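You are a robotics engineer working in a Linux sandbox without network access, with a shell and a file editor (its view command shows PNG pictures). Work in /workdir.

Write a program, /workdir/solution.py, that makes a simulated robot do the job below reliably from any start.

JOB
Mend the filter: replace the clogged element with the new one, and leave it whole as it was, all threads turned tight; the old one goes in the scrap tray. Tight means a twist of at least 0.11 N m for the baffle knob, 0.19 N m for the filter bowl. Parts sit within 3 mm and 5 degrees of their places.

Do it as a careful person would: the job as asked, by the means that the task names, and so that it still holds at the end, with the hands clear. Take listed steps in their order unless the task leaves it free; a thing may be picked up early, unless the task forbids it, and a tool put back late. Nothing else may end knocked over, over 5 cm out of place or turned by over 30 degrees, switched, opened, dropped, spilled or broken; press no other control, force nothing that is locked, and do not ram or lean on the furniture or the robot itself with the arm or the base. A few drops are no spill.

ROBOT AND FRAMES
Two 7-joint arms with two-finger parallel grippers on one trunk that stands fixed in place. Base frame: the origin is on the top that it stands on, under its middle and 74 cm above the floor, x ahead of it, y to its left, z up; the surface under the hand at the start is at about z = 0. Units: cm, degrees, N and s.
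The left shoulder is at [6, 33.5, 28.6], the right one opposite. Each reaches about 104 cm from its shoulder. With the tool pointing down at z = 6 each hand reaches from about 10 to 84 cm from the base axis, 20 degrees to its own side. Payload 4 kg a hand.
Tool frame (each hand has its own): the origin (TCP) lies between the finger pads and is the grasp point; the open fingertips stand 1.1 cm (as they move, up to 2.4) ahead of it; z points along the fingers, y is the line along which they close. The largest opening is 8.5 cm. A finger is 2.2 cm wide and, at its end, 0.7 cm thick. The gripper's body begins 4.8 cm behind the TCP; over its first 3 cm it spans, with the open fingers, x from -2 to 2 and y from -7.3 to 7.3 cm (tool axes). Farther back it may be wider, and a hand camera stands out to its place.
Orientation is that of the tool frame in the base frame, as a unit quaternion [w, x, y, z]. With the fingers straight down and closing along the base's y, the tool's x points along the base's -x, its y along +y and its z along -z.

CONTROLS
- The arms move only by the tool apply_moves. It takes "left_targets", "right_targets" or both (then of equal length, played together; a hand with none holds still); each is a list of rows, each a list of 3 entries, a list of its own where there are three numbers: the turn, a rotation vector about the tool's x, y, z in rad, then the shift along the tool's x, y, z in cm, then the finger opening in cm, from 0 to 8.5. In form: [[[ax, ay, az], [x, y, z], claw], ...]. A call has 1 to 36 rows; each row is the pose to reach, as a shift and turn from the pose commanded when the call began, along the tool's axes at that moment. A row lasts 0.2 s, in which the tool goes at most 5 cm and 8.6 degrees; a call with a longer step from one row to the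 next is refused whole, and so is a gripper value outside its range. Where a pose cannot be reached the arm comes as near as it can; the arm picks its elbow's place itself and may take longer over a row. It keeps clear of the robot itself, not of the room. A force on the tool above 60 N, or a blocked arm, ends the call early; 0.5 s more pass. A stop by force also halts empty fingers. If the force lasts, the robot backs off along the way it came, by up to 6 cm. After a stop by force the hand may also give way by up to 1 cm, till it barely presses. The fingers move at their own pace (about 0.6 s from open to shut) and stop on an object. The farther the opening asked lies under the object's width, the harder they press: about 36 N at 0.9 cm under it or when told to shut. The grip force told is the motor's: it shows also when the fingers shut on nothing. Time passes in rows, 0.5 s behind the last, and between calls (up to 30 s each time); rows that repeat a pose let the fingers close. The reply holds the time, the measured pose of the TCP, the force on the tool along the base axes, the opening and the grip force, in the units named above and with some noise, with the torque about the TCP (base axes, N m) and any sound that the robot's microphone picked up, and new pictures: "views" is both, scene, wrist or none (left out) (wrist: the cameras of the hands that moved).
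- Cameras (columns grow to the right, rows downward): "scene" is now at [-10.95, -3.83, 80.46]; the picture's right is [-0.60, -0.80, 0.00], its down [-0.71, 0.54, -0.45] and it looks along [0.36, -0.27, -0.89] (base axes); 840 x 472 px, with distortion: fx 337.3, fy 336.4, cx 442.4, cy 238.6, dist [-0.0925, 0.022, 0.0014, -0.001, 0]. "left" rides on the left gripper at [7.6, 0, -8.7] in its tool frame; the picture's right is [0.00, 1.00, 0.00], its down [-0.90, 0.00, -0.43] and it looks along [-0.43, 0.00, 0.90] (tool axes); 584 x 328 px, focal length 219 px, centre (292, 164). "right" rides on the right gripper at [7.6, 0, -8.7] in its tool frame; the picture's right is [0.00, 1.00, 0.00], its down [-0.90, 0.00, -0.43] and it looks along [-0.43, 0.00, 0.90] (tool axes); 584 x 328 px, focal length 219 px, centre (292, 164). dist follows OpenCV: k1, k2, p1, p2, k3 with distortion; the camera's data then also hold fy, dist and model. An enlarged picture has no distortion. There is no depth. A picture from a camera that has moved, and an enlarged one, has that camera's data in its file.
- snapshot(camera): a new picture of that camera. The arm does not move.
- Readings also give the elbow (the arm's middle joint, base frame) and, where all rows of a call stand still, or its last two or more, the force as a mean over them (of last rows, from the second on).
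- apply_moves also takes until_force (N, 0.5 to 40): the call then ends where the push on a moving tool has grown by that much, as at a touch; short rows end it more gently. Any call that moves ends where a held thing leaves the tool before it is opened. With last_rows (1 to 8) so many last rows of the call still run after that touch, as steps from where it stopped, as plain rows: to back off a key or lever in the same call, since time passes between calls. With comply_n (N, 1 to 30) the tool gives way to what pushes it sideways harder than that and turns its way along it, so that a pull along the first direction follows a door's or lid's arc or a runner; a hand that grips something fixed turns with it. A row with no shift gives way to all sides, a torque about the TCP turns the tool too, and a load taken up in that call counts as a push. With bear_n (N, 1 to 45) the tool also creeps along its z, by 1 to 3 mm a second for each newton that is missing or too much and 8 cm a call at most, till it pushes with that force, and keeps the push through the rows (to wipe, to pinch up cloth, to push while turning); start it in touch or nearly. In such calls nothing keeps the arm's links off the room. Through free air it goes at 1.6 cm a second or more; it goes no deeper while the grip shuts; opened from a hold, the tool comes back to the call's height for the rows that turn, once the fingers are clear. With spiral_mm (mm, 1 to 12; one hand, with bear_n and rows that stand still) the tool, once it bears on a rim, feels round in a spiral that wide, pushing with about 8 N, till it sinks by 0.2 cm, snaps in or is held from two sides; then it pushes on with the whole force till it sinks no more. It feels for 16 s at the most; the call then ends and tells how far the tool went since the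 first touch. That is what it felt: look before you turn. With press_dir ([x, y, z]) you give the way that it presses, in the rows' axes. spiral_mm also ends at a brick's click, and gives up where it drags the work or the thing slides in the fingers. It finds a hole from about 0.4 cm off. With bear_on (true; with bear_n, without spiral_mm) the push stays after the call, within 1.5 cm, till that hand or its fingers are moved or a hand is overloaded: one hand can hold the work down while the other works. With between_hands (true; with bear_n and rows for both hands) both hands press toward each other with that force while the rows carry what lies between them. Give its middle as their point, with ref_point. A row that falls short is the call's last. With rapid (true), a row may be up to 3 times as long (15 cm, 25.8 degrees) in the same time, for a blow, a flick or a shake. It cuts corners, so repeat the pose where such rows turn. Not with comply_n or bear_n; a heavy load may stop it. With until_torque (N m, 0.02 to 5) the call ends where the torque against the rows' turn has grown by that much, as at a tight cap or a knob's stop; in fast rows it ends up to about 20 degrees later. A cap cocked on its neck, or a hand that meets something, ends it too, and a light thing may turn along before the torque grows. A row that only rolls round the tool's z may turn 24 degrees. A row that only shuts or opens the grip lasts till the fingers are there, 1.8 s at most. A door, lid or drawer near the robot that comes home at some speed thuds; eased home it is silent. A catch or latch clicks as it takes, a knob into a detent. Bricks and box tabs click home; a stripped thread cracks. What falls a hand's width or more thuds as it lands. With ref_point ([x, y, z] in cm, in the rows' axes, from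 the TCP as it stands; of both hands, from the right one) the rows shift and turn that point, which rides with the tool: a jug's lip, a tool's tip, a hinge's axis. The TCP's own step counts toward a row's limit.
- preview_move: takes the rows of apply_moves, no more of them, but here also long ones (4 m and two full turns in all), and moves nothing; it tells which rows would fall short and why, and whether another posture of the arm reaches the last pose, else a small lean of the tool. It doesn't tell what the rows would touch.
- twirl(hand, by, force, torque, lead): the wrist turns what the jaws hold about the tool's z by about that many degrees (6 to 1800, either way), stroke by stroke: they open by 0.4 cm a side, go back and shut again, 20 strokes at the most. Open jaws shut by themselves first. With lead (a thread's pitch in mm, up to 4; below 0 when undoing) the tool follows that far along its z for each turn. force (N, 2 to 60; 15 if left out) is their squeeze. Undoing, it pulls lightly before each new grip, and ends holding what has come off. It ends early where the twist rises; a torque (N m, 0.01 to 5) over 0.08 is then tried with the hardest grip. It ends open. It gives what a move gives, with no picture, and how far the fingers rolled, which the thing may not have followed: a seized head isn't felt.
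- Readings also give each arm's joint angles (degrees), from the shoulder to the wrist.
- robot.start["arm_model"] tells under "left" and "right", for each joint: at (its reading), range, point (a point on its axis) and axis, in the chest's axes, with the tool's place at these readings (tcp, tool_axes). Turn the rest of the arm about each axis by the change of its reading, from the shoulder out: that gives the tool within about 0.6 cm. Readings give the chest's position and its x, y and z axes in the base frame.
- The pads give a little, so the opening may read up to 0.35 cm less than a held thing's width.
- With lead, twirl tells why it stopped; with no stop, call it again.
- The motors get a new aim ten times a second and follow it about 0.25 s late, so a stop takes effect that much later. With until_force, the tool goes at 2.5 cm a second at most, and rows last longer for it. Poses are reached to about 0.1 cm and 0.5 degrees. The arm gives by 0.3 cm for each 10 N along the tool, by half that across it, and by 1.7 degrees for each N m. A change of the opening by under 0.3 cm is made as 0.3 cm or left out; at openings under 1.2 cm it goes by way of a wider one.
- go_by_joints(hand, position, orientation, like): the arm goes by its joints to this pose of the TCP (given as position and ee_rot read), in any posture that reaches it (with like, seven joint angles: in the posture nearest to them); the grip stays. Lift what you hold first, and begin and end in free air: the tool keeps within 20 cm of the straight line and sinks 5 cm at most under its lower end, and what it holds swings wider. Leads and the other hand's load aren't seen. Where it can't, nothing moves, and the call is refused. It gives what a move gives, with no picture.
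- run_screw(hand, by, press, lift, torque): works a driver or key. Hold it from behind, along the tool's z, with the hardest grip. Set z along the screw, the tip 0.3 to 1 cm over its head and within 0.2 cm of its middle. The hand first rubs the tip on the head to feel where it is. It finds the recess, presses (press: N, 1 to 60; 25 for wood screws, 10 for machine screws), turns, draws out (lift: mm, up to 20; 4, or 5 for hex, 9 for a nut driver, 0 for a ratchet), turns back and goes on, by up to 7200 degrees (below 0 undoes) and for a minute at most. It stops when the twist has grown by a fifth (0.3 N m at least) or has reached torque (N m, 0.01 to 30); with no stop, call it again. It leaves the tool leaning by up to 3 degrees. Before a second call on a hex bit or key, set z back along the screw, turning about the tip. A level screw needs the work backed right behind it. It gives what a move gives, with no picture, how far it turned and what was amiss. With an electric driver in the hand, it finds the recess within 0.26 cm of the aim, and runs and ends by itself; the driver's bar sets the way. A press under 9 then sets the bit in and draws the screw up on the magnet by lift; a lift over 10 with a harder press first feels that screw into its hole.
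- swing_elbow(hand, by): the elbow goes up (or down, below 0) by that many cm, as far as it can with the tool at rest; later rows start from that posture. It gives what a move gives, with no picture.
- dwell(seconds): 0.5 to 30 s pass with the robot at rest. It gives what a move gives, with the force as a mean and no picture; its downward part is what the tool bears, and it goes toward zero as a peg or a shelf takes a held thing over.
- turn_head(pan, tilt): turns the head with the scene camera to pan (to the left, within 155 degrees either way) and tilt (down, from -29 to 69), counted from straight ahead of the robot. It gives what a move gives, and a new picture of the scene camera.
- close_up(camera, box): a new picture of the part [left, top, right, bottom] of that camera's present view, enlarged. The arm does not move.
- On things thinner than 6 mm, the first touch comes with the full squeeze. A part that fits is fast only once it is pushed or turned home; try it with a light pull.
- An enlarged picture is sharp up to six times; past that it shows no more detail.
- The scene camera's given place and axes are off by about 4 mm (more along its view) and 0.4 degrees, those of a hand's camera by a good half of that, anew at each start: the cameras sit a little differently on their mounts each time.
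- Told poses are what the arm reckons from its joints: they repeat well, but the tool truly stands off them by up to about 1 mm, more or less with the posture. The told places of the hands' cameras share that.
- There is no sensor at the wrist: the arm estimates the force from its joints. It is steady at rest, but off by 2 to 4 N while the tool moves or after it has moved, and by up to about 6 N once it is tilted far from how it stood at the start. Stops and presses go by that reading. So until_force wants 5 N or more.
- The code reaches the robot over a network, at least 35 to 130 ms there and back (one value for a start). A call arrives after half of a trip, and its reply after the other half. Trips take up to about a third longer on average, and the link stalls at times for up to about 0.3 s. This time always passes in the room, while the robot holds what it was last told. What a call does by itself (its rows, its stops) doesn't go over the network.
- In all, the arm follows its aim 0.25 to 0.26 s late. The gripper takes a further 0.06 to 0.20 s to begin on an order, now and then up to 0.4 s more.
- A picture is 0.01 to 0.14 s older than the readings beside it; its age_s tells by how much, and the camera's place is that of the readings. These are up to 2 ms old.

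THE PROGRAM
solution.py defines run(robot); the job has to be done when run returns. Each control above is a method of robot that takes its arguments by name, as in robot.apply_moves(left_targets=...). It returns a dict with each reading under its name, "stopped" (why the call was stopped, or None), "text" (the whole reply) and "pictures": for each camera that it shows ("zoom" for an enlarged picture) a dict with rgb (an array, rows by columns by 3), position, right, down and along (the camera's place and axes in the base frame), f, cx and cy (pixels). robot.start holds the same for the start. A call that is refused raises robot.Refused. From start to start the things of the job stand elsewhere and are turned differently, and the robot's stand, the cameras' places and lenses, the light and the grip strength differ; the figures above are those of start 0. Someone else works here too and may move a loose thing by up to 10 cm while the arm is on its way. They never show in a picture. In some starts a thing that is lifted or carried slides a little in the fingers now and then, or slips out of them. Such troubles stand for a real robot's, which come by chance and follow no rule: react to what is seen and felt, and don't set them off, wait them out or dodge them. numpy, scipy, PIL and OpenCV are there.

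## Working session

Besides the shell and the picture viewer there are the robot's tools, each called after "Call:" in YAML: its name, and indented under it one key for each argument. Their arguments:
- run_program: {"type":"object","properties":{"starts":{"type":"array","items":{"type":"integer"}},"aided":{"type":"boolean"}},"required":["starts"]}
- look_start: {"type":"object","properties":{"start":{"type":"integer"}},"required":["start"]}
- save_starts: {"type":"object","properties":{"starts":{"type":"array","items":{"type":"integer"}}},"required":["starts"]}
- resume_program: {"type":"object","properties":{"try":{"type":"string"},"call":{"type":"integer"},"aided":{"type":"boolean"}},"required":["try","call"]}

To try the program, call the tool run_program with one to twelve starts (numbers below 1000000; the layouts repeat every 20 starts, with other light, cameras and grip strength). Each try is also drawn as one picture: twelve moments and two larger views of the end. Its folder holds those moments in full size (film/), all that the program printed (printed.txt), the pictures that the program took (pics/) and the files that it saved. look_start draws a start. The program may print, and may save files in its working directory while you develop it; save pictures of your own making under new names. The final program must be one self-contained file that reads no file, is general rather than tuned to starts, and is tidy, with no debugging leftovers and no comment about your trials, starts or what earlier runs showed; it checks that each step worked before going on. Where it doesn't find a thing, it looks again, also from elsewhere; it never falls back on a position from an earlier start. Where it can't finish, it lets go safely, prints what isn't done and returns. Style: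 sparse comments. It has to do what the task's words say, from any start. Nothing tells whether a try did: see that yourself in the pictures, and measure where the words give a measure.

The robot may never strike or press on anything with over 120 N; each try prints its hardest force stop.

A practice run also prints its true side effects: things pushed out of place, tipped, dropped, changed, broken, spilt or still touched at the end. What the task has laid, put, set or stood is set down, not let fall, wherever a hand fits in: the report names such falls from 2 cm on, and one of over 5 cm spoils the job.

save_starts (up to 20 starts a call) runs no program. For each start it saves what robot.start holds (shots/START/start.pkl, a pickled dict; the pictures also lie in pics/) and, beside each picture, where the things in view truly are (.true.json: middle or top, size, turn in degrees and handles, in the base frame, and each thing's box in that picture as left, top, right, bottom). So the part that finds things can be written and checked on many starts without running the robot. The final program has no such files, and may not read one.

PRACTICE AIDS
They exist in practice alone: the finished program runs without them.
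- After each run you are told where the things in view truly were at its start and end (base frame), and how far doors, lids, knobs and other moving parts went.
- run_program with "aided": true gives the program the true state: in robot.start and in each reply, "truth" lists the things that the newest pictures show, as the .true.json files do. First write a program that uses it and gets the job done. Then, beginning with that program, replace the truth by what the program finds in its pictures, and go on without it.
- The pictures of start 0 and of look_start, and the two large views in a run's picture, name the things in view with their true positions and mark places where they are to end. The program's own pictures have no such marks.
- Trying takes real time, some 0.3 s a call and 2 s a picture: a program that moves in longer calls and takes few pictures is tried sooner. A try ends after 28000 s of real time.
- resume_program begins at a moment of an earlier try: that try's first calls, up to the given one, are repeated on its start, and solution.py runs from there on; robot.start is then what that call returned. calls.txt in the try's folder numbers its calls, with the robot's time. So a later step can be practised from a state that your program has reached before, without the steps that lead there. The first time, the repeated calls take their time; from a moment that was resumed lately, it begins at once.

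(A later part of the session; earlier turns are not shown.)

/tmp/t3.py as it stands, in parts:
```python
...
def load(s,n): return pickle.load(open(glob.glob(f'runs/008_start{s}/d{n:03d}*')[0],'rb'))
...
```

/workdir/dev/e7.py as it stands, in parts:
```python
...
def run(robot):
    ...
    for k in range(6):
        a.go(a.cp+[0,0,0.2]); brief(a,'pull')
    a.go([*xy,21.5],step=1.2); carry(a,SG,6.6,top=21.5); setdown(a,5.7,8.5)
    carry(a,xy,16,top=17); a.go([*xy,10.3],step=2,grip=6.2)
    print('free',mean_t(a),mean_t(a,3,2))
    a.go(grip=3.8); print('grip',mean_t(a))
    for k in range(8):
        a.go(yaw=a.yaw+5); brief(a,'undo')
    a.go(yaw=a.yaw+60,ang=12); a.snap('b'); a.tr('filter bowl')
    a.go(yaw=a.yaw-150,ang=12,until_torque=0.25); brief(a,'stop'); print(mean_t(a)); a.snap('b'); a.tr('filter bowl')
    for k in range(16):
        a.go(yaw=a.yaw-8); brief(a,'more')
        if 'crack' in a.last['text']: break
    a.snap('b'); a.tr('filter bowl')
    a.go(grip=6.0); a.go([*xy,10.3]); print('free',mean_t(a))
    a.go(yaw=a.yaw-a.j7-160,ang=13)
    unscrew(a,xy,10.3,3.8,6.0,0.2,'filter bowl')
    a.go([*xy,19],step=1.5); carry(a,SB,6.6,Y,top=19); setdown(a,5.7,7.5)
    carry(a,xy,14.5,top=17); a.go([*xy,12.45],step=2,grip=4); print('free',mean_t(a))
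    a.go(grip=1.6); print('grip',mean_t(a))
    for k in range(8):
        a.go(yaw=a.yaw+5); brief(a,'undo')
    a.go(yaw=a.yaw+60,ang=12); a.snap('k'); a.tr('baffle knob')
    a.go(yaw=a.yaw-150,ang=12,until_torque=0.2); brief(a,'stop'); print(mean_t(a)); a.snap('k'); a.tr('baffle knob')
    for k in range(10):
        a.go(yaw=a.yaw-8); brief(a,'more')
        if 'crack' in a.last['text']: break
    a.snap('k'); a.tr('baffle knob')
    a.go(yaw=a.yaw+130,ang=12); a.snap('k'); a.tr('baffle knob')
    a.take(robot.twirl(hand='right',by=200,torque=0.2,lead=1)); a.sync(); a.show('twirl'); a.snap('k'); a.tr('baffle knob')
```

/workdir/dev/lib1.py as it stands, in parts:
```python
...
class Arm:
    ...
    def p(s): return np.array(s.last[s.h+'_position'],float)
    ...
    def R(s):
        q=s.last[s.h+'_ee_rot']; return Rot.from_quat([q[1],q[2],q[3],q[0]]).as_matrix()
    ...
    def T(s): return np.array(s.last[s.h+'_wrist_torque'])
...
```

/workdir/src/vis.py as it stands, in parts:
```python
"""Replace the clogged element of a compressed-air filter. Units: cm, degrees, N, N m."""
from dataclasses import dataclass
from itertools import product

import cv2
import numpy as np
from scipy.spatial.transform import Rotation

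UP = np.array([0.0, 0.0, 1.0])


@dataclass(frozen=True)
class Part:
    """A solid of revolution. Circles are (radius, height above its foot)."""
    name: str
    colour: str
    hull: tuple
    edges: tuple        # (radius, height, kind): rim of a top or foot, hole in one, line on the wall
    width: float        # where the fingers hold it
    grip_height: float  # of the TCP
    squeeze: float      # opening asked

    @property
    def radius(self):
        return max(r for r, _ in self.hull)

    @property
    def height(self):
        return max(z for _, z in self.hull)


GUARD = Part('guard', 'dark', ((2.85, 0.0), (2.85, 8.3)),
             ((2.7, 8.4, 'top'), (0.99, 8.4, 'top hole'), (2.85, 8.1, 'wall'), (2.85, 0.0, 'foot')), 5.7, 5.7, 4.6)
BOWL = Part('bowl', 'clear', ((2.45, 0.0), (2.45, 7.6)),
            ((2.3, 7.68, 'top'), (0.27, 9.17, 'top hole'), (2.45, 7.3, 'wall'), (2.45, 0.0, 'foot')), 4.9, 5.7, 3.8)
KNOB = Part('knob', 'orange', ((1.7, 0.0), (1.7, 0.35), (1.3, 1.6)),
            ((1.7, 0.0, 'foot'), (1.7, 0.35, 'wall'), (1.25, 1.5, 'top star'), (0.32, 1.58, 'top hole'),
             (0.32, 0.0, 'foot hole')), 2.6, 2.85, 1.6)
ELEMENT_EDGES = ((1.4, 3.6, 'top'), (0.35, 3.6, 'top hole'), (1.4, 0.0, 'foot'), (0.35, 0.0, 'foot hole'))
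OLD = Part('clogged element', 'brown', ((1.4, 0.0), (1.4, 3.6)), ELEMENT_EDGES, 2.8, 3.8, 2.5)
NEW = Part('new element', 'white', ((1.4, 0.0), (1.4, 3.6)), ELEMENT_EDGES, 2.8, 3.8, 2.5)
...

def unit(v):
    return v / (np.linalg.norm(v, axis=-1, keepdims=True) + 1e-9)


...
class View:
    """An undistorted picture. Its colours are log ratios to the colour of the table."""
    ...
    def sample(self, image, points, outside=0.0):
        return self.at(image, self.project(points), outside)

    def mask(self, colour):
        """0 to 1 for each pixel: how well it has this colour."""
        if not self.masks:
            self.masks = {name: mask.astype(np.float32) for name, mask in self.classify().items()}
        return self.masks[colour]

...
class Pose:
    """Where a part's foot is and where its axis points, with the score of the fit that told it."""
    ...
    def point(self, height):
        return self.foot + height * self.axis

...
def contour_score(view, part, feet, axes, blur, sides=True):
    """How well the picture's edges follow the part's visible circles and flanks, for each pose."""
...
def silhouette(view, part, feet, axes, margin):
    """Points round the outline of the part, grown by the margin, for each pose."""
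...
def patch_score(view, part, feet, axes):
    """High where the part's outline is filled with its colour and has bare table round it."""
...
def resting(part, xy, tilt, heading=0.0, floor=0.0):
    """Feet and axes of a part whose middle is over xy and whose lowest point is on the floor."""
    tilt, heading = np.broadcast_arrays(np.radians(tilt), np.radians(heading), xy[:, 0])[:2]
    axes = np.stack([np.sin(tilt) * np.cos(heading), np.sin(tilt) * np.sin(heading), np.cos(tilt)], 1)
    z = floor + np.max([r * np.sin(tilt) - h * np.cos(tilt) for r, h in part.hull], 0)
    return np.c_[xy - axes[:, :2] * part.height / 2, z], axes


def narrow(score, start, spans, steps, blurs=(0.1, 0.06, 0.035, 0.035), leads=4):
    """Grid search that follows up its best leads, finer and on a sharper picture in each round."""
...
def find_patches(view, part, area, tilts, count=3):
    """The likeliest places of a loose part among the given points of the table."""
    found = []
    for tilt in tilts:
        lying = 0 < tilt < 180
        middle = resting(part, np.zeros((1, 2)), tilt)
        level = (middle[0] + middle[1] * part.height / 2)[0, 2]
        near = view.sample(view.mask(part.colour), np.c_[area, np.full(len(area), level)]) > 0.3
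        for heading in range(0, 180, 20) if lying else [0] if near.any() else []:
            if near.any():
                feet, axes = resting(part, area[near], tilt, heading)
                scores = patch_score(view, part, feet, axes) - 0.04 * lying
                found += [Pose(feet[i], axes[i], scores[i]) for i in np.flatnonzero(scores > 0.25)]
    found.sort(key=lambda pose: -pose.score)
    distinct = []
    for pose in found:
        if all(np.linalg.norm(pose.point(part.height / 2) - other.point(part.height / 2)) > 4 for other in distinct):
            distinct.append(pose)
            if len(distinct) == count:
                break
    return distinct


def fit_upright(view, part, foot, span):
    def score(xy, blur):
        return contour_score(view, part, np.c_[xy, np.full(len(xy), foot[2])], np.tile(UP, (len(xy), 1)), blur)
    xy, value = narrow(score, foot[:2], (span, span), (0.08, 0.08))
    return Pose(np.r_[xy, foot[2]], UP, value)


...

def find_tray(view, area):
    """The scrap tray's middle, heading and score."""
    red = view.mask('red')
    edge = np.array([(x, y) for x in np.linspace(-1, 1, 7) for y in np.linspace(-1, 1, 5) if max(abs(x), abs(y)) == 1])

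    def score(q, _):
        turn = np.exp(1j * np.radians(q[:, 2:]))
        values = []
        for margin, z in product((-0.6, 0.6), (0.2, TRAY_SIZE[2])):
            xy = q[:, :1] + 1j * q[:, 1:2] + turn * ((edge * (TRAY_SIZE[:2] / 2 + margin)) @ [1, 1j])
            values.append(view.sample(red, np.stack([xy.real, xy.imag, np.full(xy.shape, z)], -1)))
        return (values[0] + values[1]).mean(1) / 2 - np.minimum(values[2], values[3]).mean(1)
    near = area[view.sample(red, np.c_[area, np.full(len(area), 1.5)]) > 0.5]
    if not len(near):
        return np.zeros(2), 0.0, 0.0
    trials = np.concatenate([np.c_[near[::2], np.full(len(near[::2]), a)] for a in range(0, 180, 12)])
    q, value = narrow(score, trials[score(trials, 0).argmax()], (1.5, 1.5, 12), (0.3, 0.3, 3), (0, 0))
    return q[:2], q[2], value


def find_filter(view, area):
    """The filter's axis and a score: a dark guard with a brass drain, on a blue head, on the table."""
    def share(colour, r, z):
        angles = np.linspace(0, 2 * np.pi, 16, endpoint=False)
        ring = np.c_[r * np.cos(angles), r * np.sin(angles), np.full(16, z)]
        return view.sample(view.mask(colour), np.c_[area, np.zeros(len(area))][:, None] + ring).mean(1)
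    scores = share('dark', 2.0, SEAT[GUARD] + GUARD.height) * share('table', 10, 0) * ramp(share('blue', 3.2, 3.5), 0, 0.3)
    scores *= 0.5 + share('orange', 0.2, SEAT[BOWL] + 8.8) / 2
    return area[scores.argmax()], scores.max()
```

View /tmp/a.png

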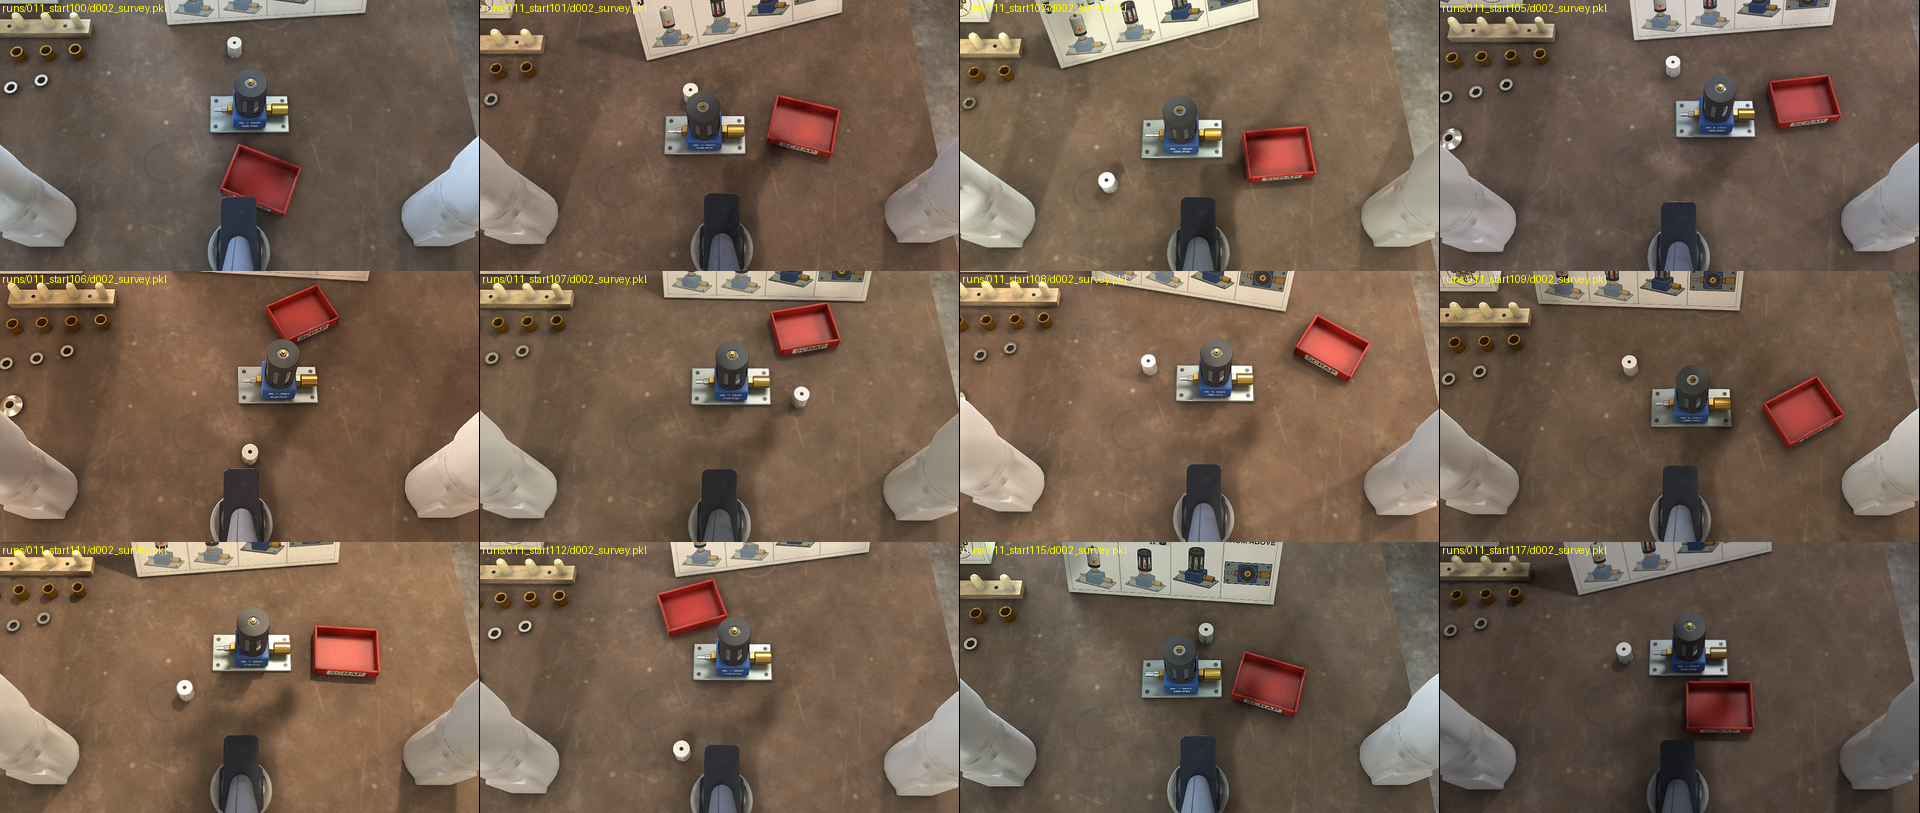

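View /tmp/b.png

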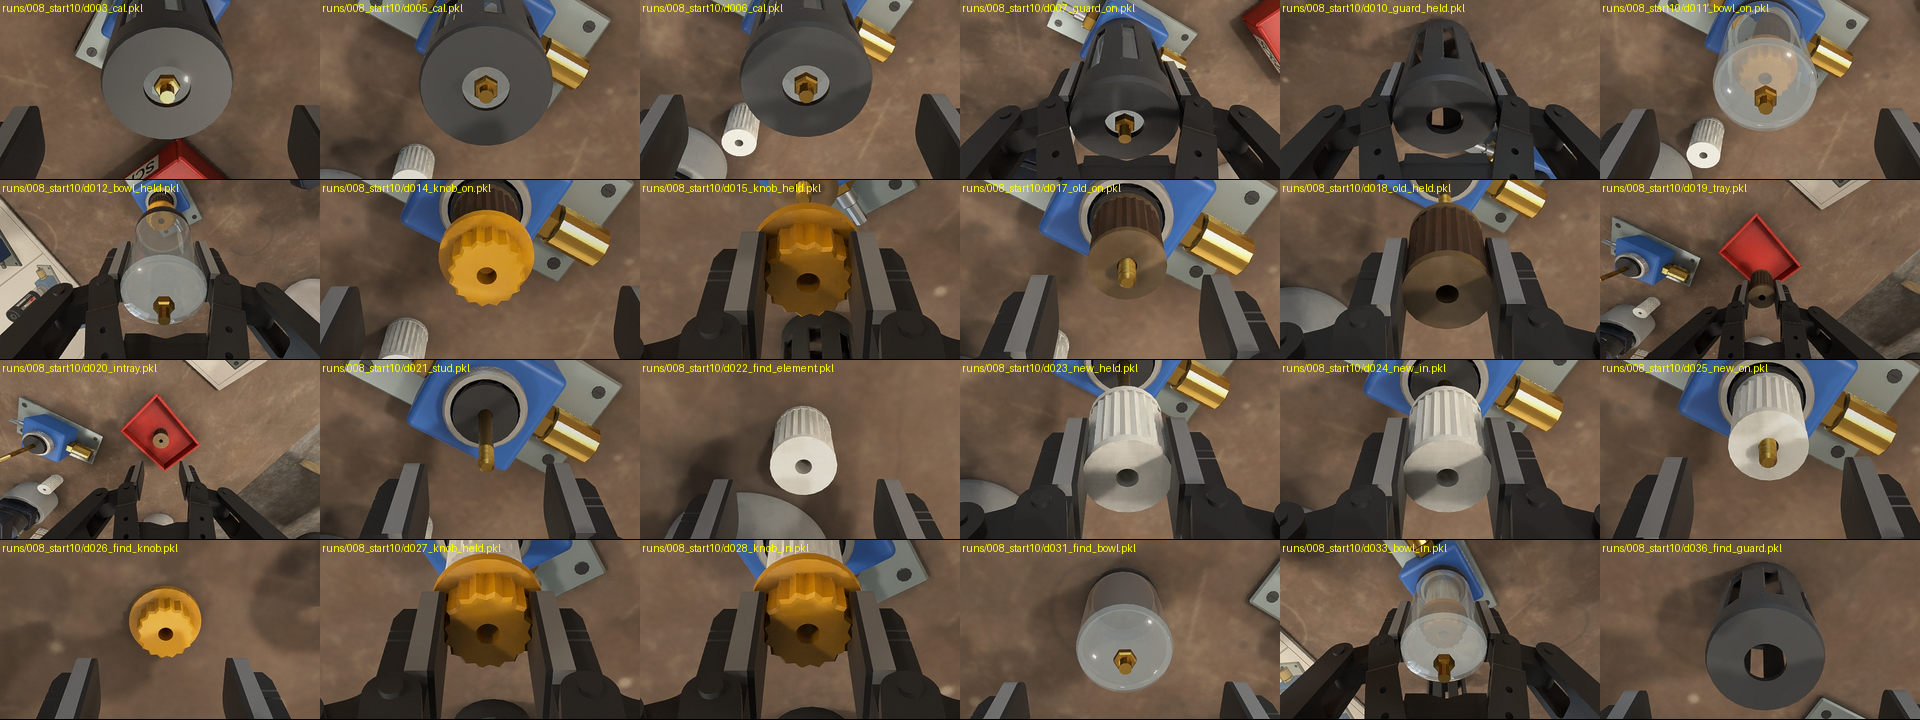

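```bash
cd /workdir; df -h . | tail -1; ls runs/008_start10/pics | head -6; ls runs/008_start10/pics | wc -l; cat runs/008_start10/pics/$(ls runs/008_start10/pics | grep json | sed -n 5p); echo; head -5 runs/008_start10/calls.txt | cut -c1-200; grep -h -i "short" runs/*/printed.txt | cut -c1-420 | awk 'NR%9==1' | head -5
python3 - <<'E'
import pickle,glob,numpy as np
from scipy.spatial.transform import Rotation as R
np.set_printoptions(precision=2,suppress=True,linewidth=200)
A=[]
for f in glob.glob('shots/*/start.pkl'):
    s=pickle.load(open(f,'rb')); p=s['pictures']['right']; r=R.from_quat(np.roll(s['right_ee_rot'],-1)).as_matrix()
    A.append([*(r.T@(np.array(p['position'])-s['right_position'])),p['f'],p['cx'],p['cy'],*p['rgb'].shape[:2],'dist' in p,*s['chest position'],*s['arm_model']['right']['joints'][1]['point']] if 'joints' in s['arm_model']['right'] else [])
print(s.keys(), s['arm_model']['right'].keys()); A=np.array(A); print(A.min(0),A.max(0))
for n in (2,3,15,21): print(pickle.load(open(glob.glob(f'runs/008_start10/d{n:03d}*')[0],'rb'))['pic']['rgb'].shape)
E
```

```text
/dev/vda        252G  2.0G   80G   3% /
000_left.json
000_left.png
000_right.json
000_right.png
000_scene.json
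000_scene.png
86
{"position": [-10.02, -0.0, 80.16], "right": [-0.0002, -1.0, 0.0], "down": [-0.9142, 0.0002, -0.4052], "along": [0.4052, -0.0001, -0.9142], "f": 844.7, "cx": 424.1, "cy": 194.8, "age_s": 0.031}
1 3.1 s apply_moves
2 4.3 s apply_moves
3 12.9 s go_by_joints
4 14.3 s turn_head
5 14.5 s close_up
170 right hand would fall short: row 1 (row 1: joint 6, 7 at its end (1 is at the shoulder); short by 0.2 cm and 35.0 degrees; another posture of the arm reaches the last pose) {'stopped': None, 'right hand would fall short': 'row 1 (row 1: joint 6, 7 at its end (1 is at the shoulder); short by 0.2 cm and 35.0 degrees; another posture of the arm reaches the last pose)', 'truth': [{'name': 'new element', 'centre': [31
(26, -28) -135 row 2 (row 2: joint 4 at its end ; short by 5.9 cm and 0.0 degrees; no clear posture reaches the last pose from here; it does with the tool turned by [11.0, 11.0, 0.0] degrees about the base axes)
(12, -1.5) -225 row 1, 2 (row 1: joint 6, 7 at its end ; short by 24.1 cm and 113.0 degrees; another posture of the arm reaches the last pose)
(5, -10) -225 row 1, 2 (row 1: joint 6, 7 at its end ; short by 33.0 cm and 112.0 degrees; another posture of the arm reaches the last pose)
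(40, -19) -135 row 1, 2 (row 1: joint 6, 7 at its end ; short by 29.3 cm and 24.0 degrees; another posture of the arm reaches the last pose)
dict_keys(['stopped', 'text', 'time', 'left_position', 'left_ee_rot', 'left_wrist_force', 'left_wrist_torque', 'left_gripper_width', 'left_finger_force', 'left_joint angles', 'left_elbow', 'right_position', 'right_ee_rot', 'right_wrist_force', 'right_wrist_torque', 'right_gripper_width', 'right_finger_force', 'right_joint angles', 'right_elbow', 'chest position', 'chest axes', 'head pan, tilt', 'pictures', 'arm_model']) dict_keys(['at', 'range', 'point', 'axis', 'slides', 'tcp', 'tool_axes'])
[] []
(475, 840, 3)
(328, 584, 3)
(328, 584, 3)
(328, 584, 3)
```

```bash
cd /workdir; python3 - <<'E'
import pickle,glob,numpy as np
from scipy.spatial.transform import Rotation as R
np.set_printoptions(precision=2,suppress=True,linewidth=200)
A=[]
for f in glob.glob('shots/*/start.pkl'):
    s=pickle.load(open(f,'rb')); p=s['pictures']['right']; r=R.from_quat(np.roll(s['right_ee_rot'],-1)).as_matrix()
    A.append([*(r.T@(np.array(p['position'])-s['right_position'])),p['f'],p['cx'],p['cy'],*p['rgb'].shape[:2],'dist' in p,*s['chest position'],*s['arm_model']['right']['point'][1],*s['head pan, tilt']])
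A=np.array(A); print(A.min(0),A.max(0),sep='\n'); print(s['arm_model']['right']['point'][:2], s['arm_model']['right']['range'])
E
grep -h -i "short" runs/*/printed.txt | grep -v "would fall" | grep -v "^(" | cut -c1-500 | head -4; cat runs/008_start10/pics/$(ls runs/008_start10/pics | grep json | sed -n 7p)
```

```text
[  7.45  -0.09  -8.72 218.7  292.   164.   328.   584.     0.    -0.02  -0.02  28.56   5.59 -33.54   0.   -39.7   57.1 ]
[  7.67   0.11  -8.64 218.7  292.   164.   328.   584.     0.     0.02   0.02  28.6    6.54 -32.69   0.    36.4   68.8 ]
[[6.0, -33.0, -12.83], [6.12, -33.52, 0.0]] [[-175.0, 175.0], [-126.0, 126.0], [-175.0, 175.0], [2.0, 145.0], [-175.0, 175.0], [-117.0, 117.0], [-175.0, 175.0]]
{"position": [24.78, -8.47, 25.73], "right": [-0.8668, -0.4986, -0.0041], "down": [-0.4501, 0.7787, 0.437], "along": [-0.2148, 0.3807, -0.8995], "f": 672.3, "cx": 288.9, "cy": 108.7, "age_s": 0.026}
```

```bash
cd /workdir; cp src/vis.py dev/vis_v1.py; python3 - <<'E'
s=open('src/vis.py').read()
a=s.index('"""Replace'); b=s.index('def unit(v)')
head='''"""Replace the clogged element of a compressed-air filter. Units: cm, degrees, N, N m."""
from dataclasses import dataclass
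from itertools import product
from typing import NamedTuple

import cv2
import numpy as np
from scipy import ndimage
from scipy.spatial.transform import Rotation

X, Y, UP = np.eye(3)


@dataclass(frozen=True)
class Part:
    """A solid of revolution. Circles are (radius, height above its foot)."""
    name: str
    colour: str
    hull: tuple
    edges: tuple        # circles with their kind: rim of a top or foot, hole in one, line on the wall
    width: float        # where the fingers hold it
    squeeze: float      # opening asked
    grip_height: float  # of the TCP above its foot
    seat: float         # height of its foot in the whole filter
    play: float = 0.0   # how far above its seat it rests before it is fastened
    pitch: float = 0.0
    tight: float = 0.0

    @property
    def radius(self):
        return max(r for r, _ in self.hull)

    @property
    def height(self):
        return max(z for _, z in self.hull)

    @property
    def top(self):
        return max(z for _, z, _ in self.edges)


GUARD = Part('guard', 'dark', ((2.85, 0.0), (2.85, 8.3)),
             ((2.7, 8.4, 'top'), (0.99, 8.4, 'top hole'), (2.85, 8.1, 'wall'), (2.85, 0.0, 'foot')),
             width=5.7, squeeze=4.6, grip_height=5.7, seat=4.6, play=0.2)
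BOWL = Part('bowl', 'clear', ((2.45, 0.0), (2.45, 7.6)),
            ((2.3, 7.68, 'top'), (0.27, 9.17, 'top hole'), (2.45, 7.3, 'wall'), (2.45, 0.0, 'foot')),
            width=4.9, squeeze=3.8, grip_height=5.7, seat=4.6, play=0.4, pitch=0.2, tight=0.19)
KNOB = Part('knob', 'orange', ((1.7, 0.0), (1.7, 0.35), (1.3, 1.6)),
            ((1.7, 0.0, 'foot'), (1.7, 0.35, 'wall'), (1.24, 1.48, 'top star'), (0.32, 1.58, 'top hole'),
             (0.32, 0.0, 'foot hole')),
            width=2.6, squeeze=1.6, grip_height=2.85, seat=9.6, play=0.6, pitch=0.1, tight=0.11)
OLD, NEW = (Part(name, colour, ((1.4, 0.0), (1.4, 3.6)),
                 ((1.4, 3.6, 'top'), (0.35, 3.6, 'top hole'), (1.4, 0.0, 'foot'), (0.35, 0.0, 'foot hole')),
                 width=2.8, squeeze=2.5, grip_height=3.8, seat=6.0)
            for name, colour in (('clogged element', 'brown'), ('new element', 'white')))
STUD_TOP = 10.7
TRAY_SIZE = np.array([12.0, 9.0, 2.8])
TRAY_FLOOR = 0.4


'''
s=head+s[b:]
a=s.index('def fit_upright'); b=s.index('def find_tray')
s=s[:a]+'''def fit(view, part, pose, slides, turns=(), sides=True):
    """Fit the part's contours by sliding it and turning it about its top.

    Each freedom is (direction, span, step, cost of a unit of change).
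    """
    directions, spans, steps, costs = map(np.array, zip(*slides, *turns))
    n = len(slides)

    def poses(q):
        axes = Rotation.from_rotvec(q[:, n:] @ directions[n:], degrees=True).apply(pose.axis)
        return pose.point(part.height) + q[:, :n] @ directions[:n] - part.height * axes, axes

    def score(q, blur):
        return contour_score(view, part, *poses(q), blur, sides) - np.abs(q) @ costs
    view.scale = view.f / np.linalg.norm(pose.point(part.height) - view.eye)
    best, value = narrow(score, np.zeros(len(spans)), spans, steps)
    feet, axes = poses(best[None])
    return Pose(feet[0], axes[0], value)


'''+s[b:]
s=s.replace('SEAT[GUARD]','GUARD.seat').replace('SEAT[BOWL]','BOWL.seat')
s=s.replace('''        for heading in range(0, 180, 20) if lying else [0] if near.any() else []:
            if near.any():
                feet, axes = resting(part, area[near], tilt, heading)
                scores = patch_score(view, part, feet, axes) - 0.04 * lying
                found += [Pose(feet[i], axes[i], scores[i]) for i in np.flatnonzero(scores > 0.25)]
''','''        if not near.any():
            continue
        for heading in range(0, 180, 20) if lying else [0]:
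            feet, axes = resting(part, area[near], tilt, heading)
            scores = patch_score(view, part, feet, axes) - 0.04 * lying
            found += [Pose(feet[i], axes[i], scores[i]) for i in np.flatnonzero(scores > 0.25)]
''')
open('src/vis.py','w').write(s)
E
cat > /tmp/t4.py <<'E'
import sys,time; sys.path.insert(0,'/workdir/src')
from vis import *
import pickle,glob
np.set_printoptions(precision=2,suppress=True,linewidth=200)
def sight(view,foot):
    pose=Pose(foot,UP); ray=unit(pose.point(GUARD.height)-view.eye); across=view.axes[0]
    return fit(view,GUARD,pose,[(across,1.2,0.08,0),(unit(np.cross(ray,across)),1.2,0.08,0),(ray,1.0,0.25,0)]),ray
def solve(S):
    A,b=[0.05*np.eye(5)[2:]],[np.zeros(3)]
    for foot,ray,R in S:
        W=np.eye(3)-0.75*np.outer(ray,ray)
        A.append(W@np.c_[-np.eye(3)[:,:2],R]); b.append(W@(GUARD.seat*UP-foot))
    A,b=np.concatenate(A),np.concatenate(b)
    u=np.linalg.lstsq(A,b,rcond=None)[0]; return u,np.abs(A@u-b)[3:].max()
out={}
for r in sorted(glob.glob('runs/008*'))+sorted(glob.glob('runs/011*')):
    ns=(3,4,7) if '008' in r else (6,7)
    L=lambda n:pickle.load(open(glob.glob(f'{r}/d{n:03d}*')[0],'rb'))
    table=View(L(20 if '008' in r else 4)['pic']).table; S=[]; sc=[]
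    for n in ns:
        d=L(n); t=[t for t in d['truth'] if t['name']=='bowl guard'][0]['centre']
        t0=time.time(); p,ray=sight(View(d['pic'],0,table),np.array([t[0]+.3,t[1]-.4,4.6])); S.append((p.foot,ray,d['R'])); sc.append(p.score)
    u,res=solve(S); print(r[5:],u[:2]-t[:2],u[2:],round(res,2),np.array(sc),solve(S[:2])[0][2:] if len(S)>2 else '',round(time.time()-t0,1))
    if '008' in r: out[int(r.split('start')[1])]=u
print(pickle.load(open('/tmp/shift.pkl','rb'))); pickle.dump(out,open('/tmp/cal.pkl','wb'))
E
python3 /tmp/t4.py
```

```text
008_start10 [0.01 0.07] [ 0.27 -0.18 -0.59] 0.02 [0.6  0.52 0.66] [ 0.28 -0.17 -0.61] 0.2
008_start14 [0.04 0.04] [0.02 0.06 0.17] 0.03 [0.58 0.54 0.67] [0.05 0.06 0.1 ] 0.2
008_start18 [-0.05 -0.06] [-0.14 -0.03  0.15] 0.03 [0.56 0.54 0.66] [-0.12 -0.03  0.09] 0.2
008_start3 [ 0.   -0.08] [-0.47 -0.07  0.28] 0.02 [0.56 0.55 0.65] [-0.45 -0.08  0.22] 0.2
011_start100 [0.02 0.02] [ 0.12 -0.08  0.09] 0.01 [0.55 0.57]  0.2
011_start101 [-0.06 -0.07] [ 0.25  0.16 -0.17] 0.0 [0.54 0.57]  0.2
011_start102 [-0.07 -0.03] [ 0.19  0.34 -0.42] 0.01 [0.54 0.55]  0.2
011_start105 [0.04 0.07] [-0.01  0.13 -0.04] 0.0 [0.52 0.58]  0.2
011_start106 [ 0.06 -0.01] [ 0.02 -0.26 -0.32] 0.0 [0.54 0.53]  0.2
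011_start107 [ 0.08 -0.04] [ 0.19 -0.01 -0.27] 0.0 [0.53 0.59]  0.2
011_start108 [-0.02  0.04] [ 0.31  0.08 -0.45] 0.01 [0.54 0.58]  0.2
011_start109 [-0.13 -0.04] [ 0.32 -0.11  0.12] 0.0 [0.56 0.56]  0.2
011_start111 [ 0.07 -0.01] [ 0.04 -0.1   0.07] 0.01 [0.54 0.59]  0.2
011_start112 [0.02 0.16] [ 0.23 -0.   -0.31] 0.01 [0.54 0.57]  0.2
011_start115 [-0.15 -0.02] [ 0.2  -0.09 -0.4 ] 0.01 [0.55 0.56]  0.2
011_start117 [-0.09 -0.03] [ 0.17 -0.14 -0.24] 0.0 [0.55 0.6 ]  0.2
{3: array([-0.49, -0.08,  0.29]), 10: array([ 0.26, -0.17, -0.55]), 14: array([-0.  ,  0.05,  0.17]), 18: array([-0.16, -0.04,  0.14])}
```

```bash
cd /workdir; cat > /tmp/t5.py <<'E'
import sys,time; sys.path.insert(0,'/workdir/src')
from vis import *
import pickle,glob
np.set_printoptions(precision=2,suppress=True,linewidth=200)
cal=pickle.load(open('/tmp/cal.pkl','rb'))
N={GUARD:'bowl guard',BOWL:'filter bowl',KNOB:'baffle knob',OLD:'clogged element',NEW:'new element'}
def load(s,n): return pickle.load(open(glob.glob(f'runs/008_start{s}/d{n:03d}*')[0],'rb'))
def V(s,n):
    d=load(s,n); return d,View(d['pic'],d['R']@cal[s][2:],View(load(s,20)['pic']).table)
def fill(view,part,pose):
    feet,axes=pose.foot[None],pose.axis[None]
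    rim=silhouette(view,part,feet,axes,-0.25); mid=pose.point(part.height/2)
    return view.sample(view.mask(part.colour),np.concatenate([rim,(rim+mid)/2],1)).mean()
print('on filter')
for n,part in ((6,GUARD),(40,GUARD),(39,GUARD),(11,BOWL),(14,KNOB),(17,OLD),(25,NEW),(11,GUARD),(14,BOWL),(17,KNOB),(25,KNOB),(21,OLD),(21,NEW)):
    o=[]
    for s in (3,10,14,18):
        d,v=V(s,n); p=fit(v,part,Pose(np.r_[cal[s][:2],part.seat+0.5],UP),[(UP,1.0,0.06,0),(v.axes[0],0.2,0.06,0)])
        o.append(f"{p.foot[2]-part.seat:5.2f} {p.score:.2f} {fill(v,part,p):.2f}")
    print(n,part.name[:5],' | '.join(o))
print('held')
for ns,part in (((8,10,37),GUARD),((12,13,32),BOWL),((15,16,27),KNOB),((18,),OLD),((23,),NEW)):
  for n in ns:
    o=[]
    for s in (3,10,14,18):
        d,v=V(s,n); t=[t for t in d['truth'] if t['name']==N[part]][0]; R=d['R']; t0=time.time()
        g=2.75 if part is KNOB else part.grip_height
        p=fit(v,part,Pose(d['p']+R@[0,0,g],-R[:,2]),[(R[:,0],0.9,0.09,0.08),(R[:,2],3.0,0.12,0.005),(R[:,1],0,0.06,0)],[(R[:,1],16,4,0.003)],sides=False)
        tr=pickle.load(open(glob.glob(f'runs/008_start{s}/d003*')[0],'rb'))['truth']; b=np.r_[cal[s][:2]-[x for x in tr if x['name']=='bowl guard'][0]['centre'][:2],0]
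        a=R.T@p.axis
        o.append(f"{R.T@(p.point(part.top/2)-t['centre']-b)} {np.degrees(np.arctan2(a[0],-a[2])):4.1f}/{t['tilt']} {p.score:.2f}")
    print(n,part.name[:5],' | '.join(o),round(time.time()-t0,1))
print('table')
for n,part in ((36,GUARD),(31,BOWL),(26,KNOB),(22,NEW),(36,BOWL),(31,GUARD),(26,NEW),(22,KNOB),(26,OLD),(26,GUARD),(22,BOWL)):
    o=[]
    for s in (3,10,14,18):
        d,v=V(s,n); t=[t for t in d['truth'] if t['name']==N[{36:GUARD,31:BOWL,26:KNOB,22:NEW}[n]]][0]; foot=np.r_[t['centre'][:2],0]
        p=fit(v,part,Pose(foot+[.7,-.9,0],UP),[(X,1.6,0.08,0),(Y,1.6,0.08,0)])
        o.append(f"{(p.foot-foot)[:2]} {p.score:.2f} {patch_score(v,part,p.foot[None],p.axis[None])[0]:.2f}")
    print(n,part.name[:5],' | '.join(o))
E
python3 /tmp/t5.py
```

```text
on filter
6 guard -0.02 0.50 0.77 |  0.03 0.56 0.82 | -0.03 0.56 0.82 | -0.05 0.54 0.82
40 guard  0.12 0.54 0.78 |  0.23 0.59 0.87 | -0.09 0.53 0.85 |  0.09 0.48 0.86
39 guard  0.09 0.47 0.72 |  0.12 0.51 0.82 | -0.04 0.50 0.76 | -0.00 0.50 0.79
11 bowl -0.01 0.59 0.68 | -0.00 0.63 0.76 | -0.06 0.63 0.71 |  0.01 0.62 0.79
14 knob -0.02 0.79 1.00 | -0.04 0.79 1.00 | -0.14 0.74 0.99 | -0.08 0.78 1.00
17 clogg -0.04 0.65 0.70 | -0.10 0.66 0.69 | -0.08 0.65 0.68 | -0.12 0.64 0.67
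25 new e -0.13 0.68 0.95 | -0.05 0.70 0.93 | -0.16 0.72 0.92 | -0.09 0.69 0.90
11 guard  0.28 0.20 0.13 |  0.92 0.26 0.22 |  0.22 0.22 0.28 |  0.84 0.26 0.28
14 bowl -0.54 0.18 0.07 | -0.39 0.17 0.09 | -0.37 0.16 0.07 | -0.56 0.17 0.10
17 knob  0.16 0.23 0.03 |  0.06 0.24 0.02 | -0.09 0.20 0.04 | -0.15 0.21 0.00
25 knob -0.62 0.25 0.02 | -0.62 0.25 0.02 | -0.63 0.22 0.02 | -0.63 0.26 0.02
21 clogg -0.63 0.31 0.03 | -0.63 0.26 0.03 | -0.60 0.24 0.13 | -0.62 0.28 0.04
21 new e -0.63 0.31 0.15 | -0.63 0.26 0.11 | -0.60 0.24 0.08 | -0.62 0.28 0.23
held
8 guard [-0.03  0.06 -0.02] -1.0/1 0.65 | [ 0.05  0.01 -0.07] -1.5/1 0.65 | [0.01 0.01 0.02] -0.5/0 0.62 | [0.02 0.05 0.02] -2.5/2 0.60 0.3
10 guard [ 0.08 -0.03 -0.05] -1.0/1 0.58 | [-0.03  0.08  0.06] -0.5/1 0.61 | [-0.02  0.03  0.06] -0.5/0 0.59 | [-0.01  0.   -0.03] -1.5/2 0.59 0.3
37 guard [ 0.   -0.04  0.02]  0.0/0 0.63 | [-0.06  0.01  0.  ]  0.0/0 0.60 | [ 0.02 -0.   -0.01] -0.0/0 0.59 | [-0.1  -0.03  0.1 ]  0.0/0 0.58 0.3
12 bowl [ 0.01 -0.01  0.07]  1.0/0 0.63 | [ 0.06 -0.03 -0.  ]  1.0/1 0.66 | [-0.06  0.03 -0.01]  0.5/0 0.62 | [ 0.   -0.03  0.05]  0.5/0 0.61 0.3
13 bowl [-0.01 -0.02 -0.03]  0.5/0 0.62 | [ 0.07 -0.07 -0.04]  0.5/0 0.62 | [-0.01  0.02 -0.02]  0.5/0 0.54 | [0.04 0.05 0.01] -0.0/0 0.60 0.3
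32 bowl [-0.04 -0.06  0.01]  0.5/0 0.63 | [0.1  0.   0.02]  0.0/0 0.66 | [ 0.03 -0.06  0.03] -0.0/0 0.60 | [-0.05 -0.01  0.07]  0.5/0 0.59 0.3
15 knob [-0.02  0.05  0.07] -0.0/0 0.73 | [-0.01 -0.04  0.03]  2.0/0 0.76 | [ 0.11 -0.06 -0.01] -4.0/0 0.71 | [ 0.19 -0.02 -0.24]  0.5/0 0.72 0.3
16 knob [-0.   -0.03  0.08]  0.5/1 0.73 | [-0.06 -0.02  0.04]  1.5/1 0.74 | [-0.09 -0.02  0.06] -0.0/0 0.74 | [ 0.23  0.04 -0.12] -2.5/0 0.74 0.3
27 knob [-0.02 -0.01  0.1 ]  0.0/0 0.75 | [ 0.07 -0.03  0.  ] -0.5/0 0.77 | [-0.07 -0.11  0.06] -0.0/0 0.69 | [ 0.09 -0.08 -0.05]  0.0/1 0.75 0.3
18 clogg [-0.06  0.01  0.02]  0.0/0 0.66 | [-0.08  0.02  0.13] -0.0/0 0.69 | [-0.04  0.01  0.09] -0.5/0 0.63 | [-0.05  0.04  0.15]  0.0/0 0.68 0.2
23 new e [ 0.02 -0.04  0.01] -0.0/0 0.61 | [-0.03  0.05  0.05]  0.0/0 0.63 | [ 0.02 -0.03  0.08] -0.5/0 0.61 | [-0.03  0.01  0.12] -0.5/0 0.63 0.2
table
36 guard [ 0.03 -0.06] 0.56 0.78 | [0.07 0.07] 0.63 0.83 | [0.06 0.02] 0.57 0.87 | [-0.05 -0.09] 0.62 0.84
31 bowl [ 0.08 -0.12] 0.63 0.90 | [0.08 0.12] 0.62 0.91 | [0.09 0.05] 0.58 0.93 | [ 0.05 -0.09] 0.62 0.83
26 knob [ 0.06 -0.08] 0.81 1.00 | [0.05 0.06] 0.81 1.00 | [0.09 0.07] 0.79 1.00 | [ 0.01 -0.09] 0.83 1.00
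22 new e [-0.01 -0.08] 0.77 0.76 | [0.06 0.12] 0.77 0.87 | [0.1  0.07] 0.73 0.95 | [-0.03 -0.06] 0.76 0.86
36 bowl [0.61 0.01] 0.28 0.48 | [0.56 0.11] 0.30 0.41 | [ 0.29 -0.27] 0.29 0.46 | [0.97 0.26] 0.33 0.35
31 guard [-0.44 -0.12] 0.25 -0.04 | [-0.37 -0.36] 0.24 0.26 | [-0.41 -0.43] 0.25 0.04 | [-0.02 -0.51] 0.25 0.29
26 new e [1.38 0.71] 0.42 -0.02 | [0.99 0.67] 0.37 0.00 | [1.09 0.65] 0.37 0.00 | [1.39 0.72] 0.41 0.00
22 knob [-0.35  0.06] 0.27 -0.07 | [-0.28 -0.05] 0.27 -0.09 | [-0.18  0.23] 0.26 -0.08 | [-0.41 -0.13] 0.29 -0.07
26 clogg [1.38 0.71] 0.42 0.08 | [0.99 0.67] 0.37 0.10 | [1.09 0.65] 0.37 0.14 | [1.39 0.72] 0.41 0.07
26 guard [-0.35 -1.14] 0.12 -0.25 | [-0.11  0.42] 0.13 -0.25 | [0.15 0.31] 0.11 -0.26 | [0.2  0.61] 0.11 -0.25
22 bowl [-0.77 -0.95] 0.14 -0.11 | [-0.85  0.79] 0.16 0.12 | [-0.81 -0.81] 0.13 -0.02 | [ 1.56 -1.43] 0.13 -0.08
```

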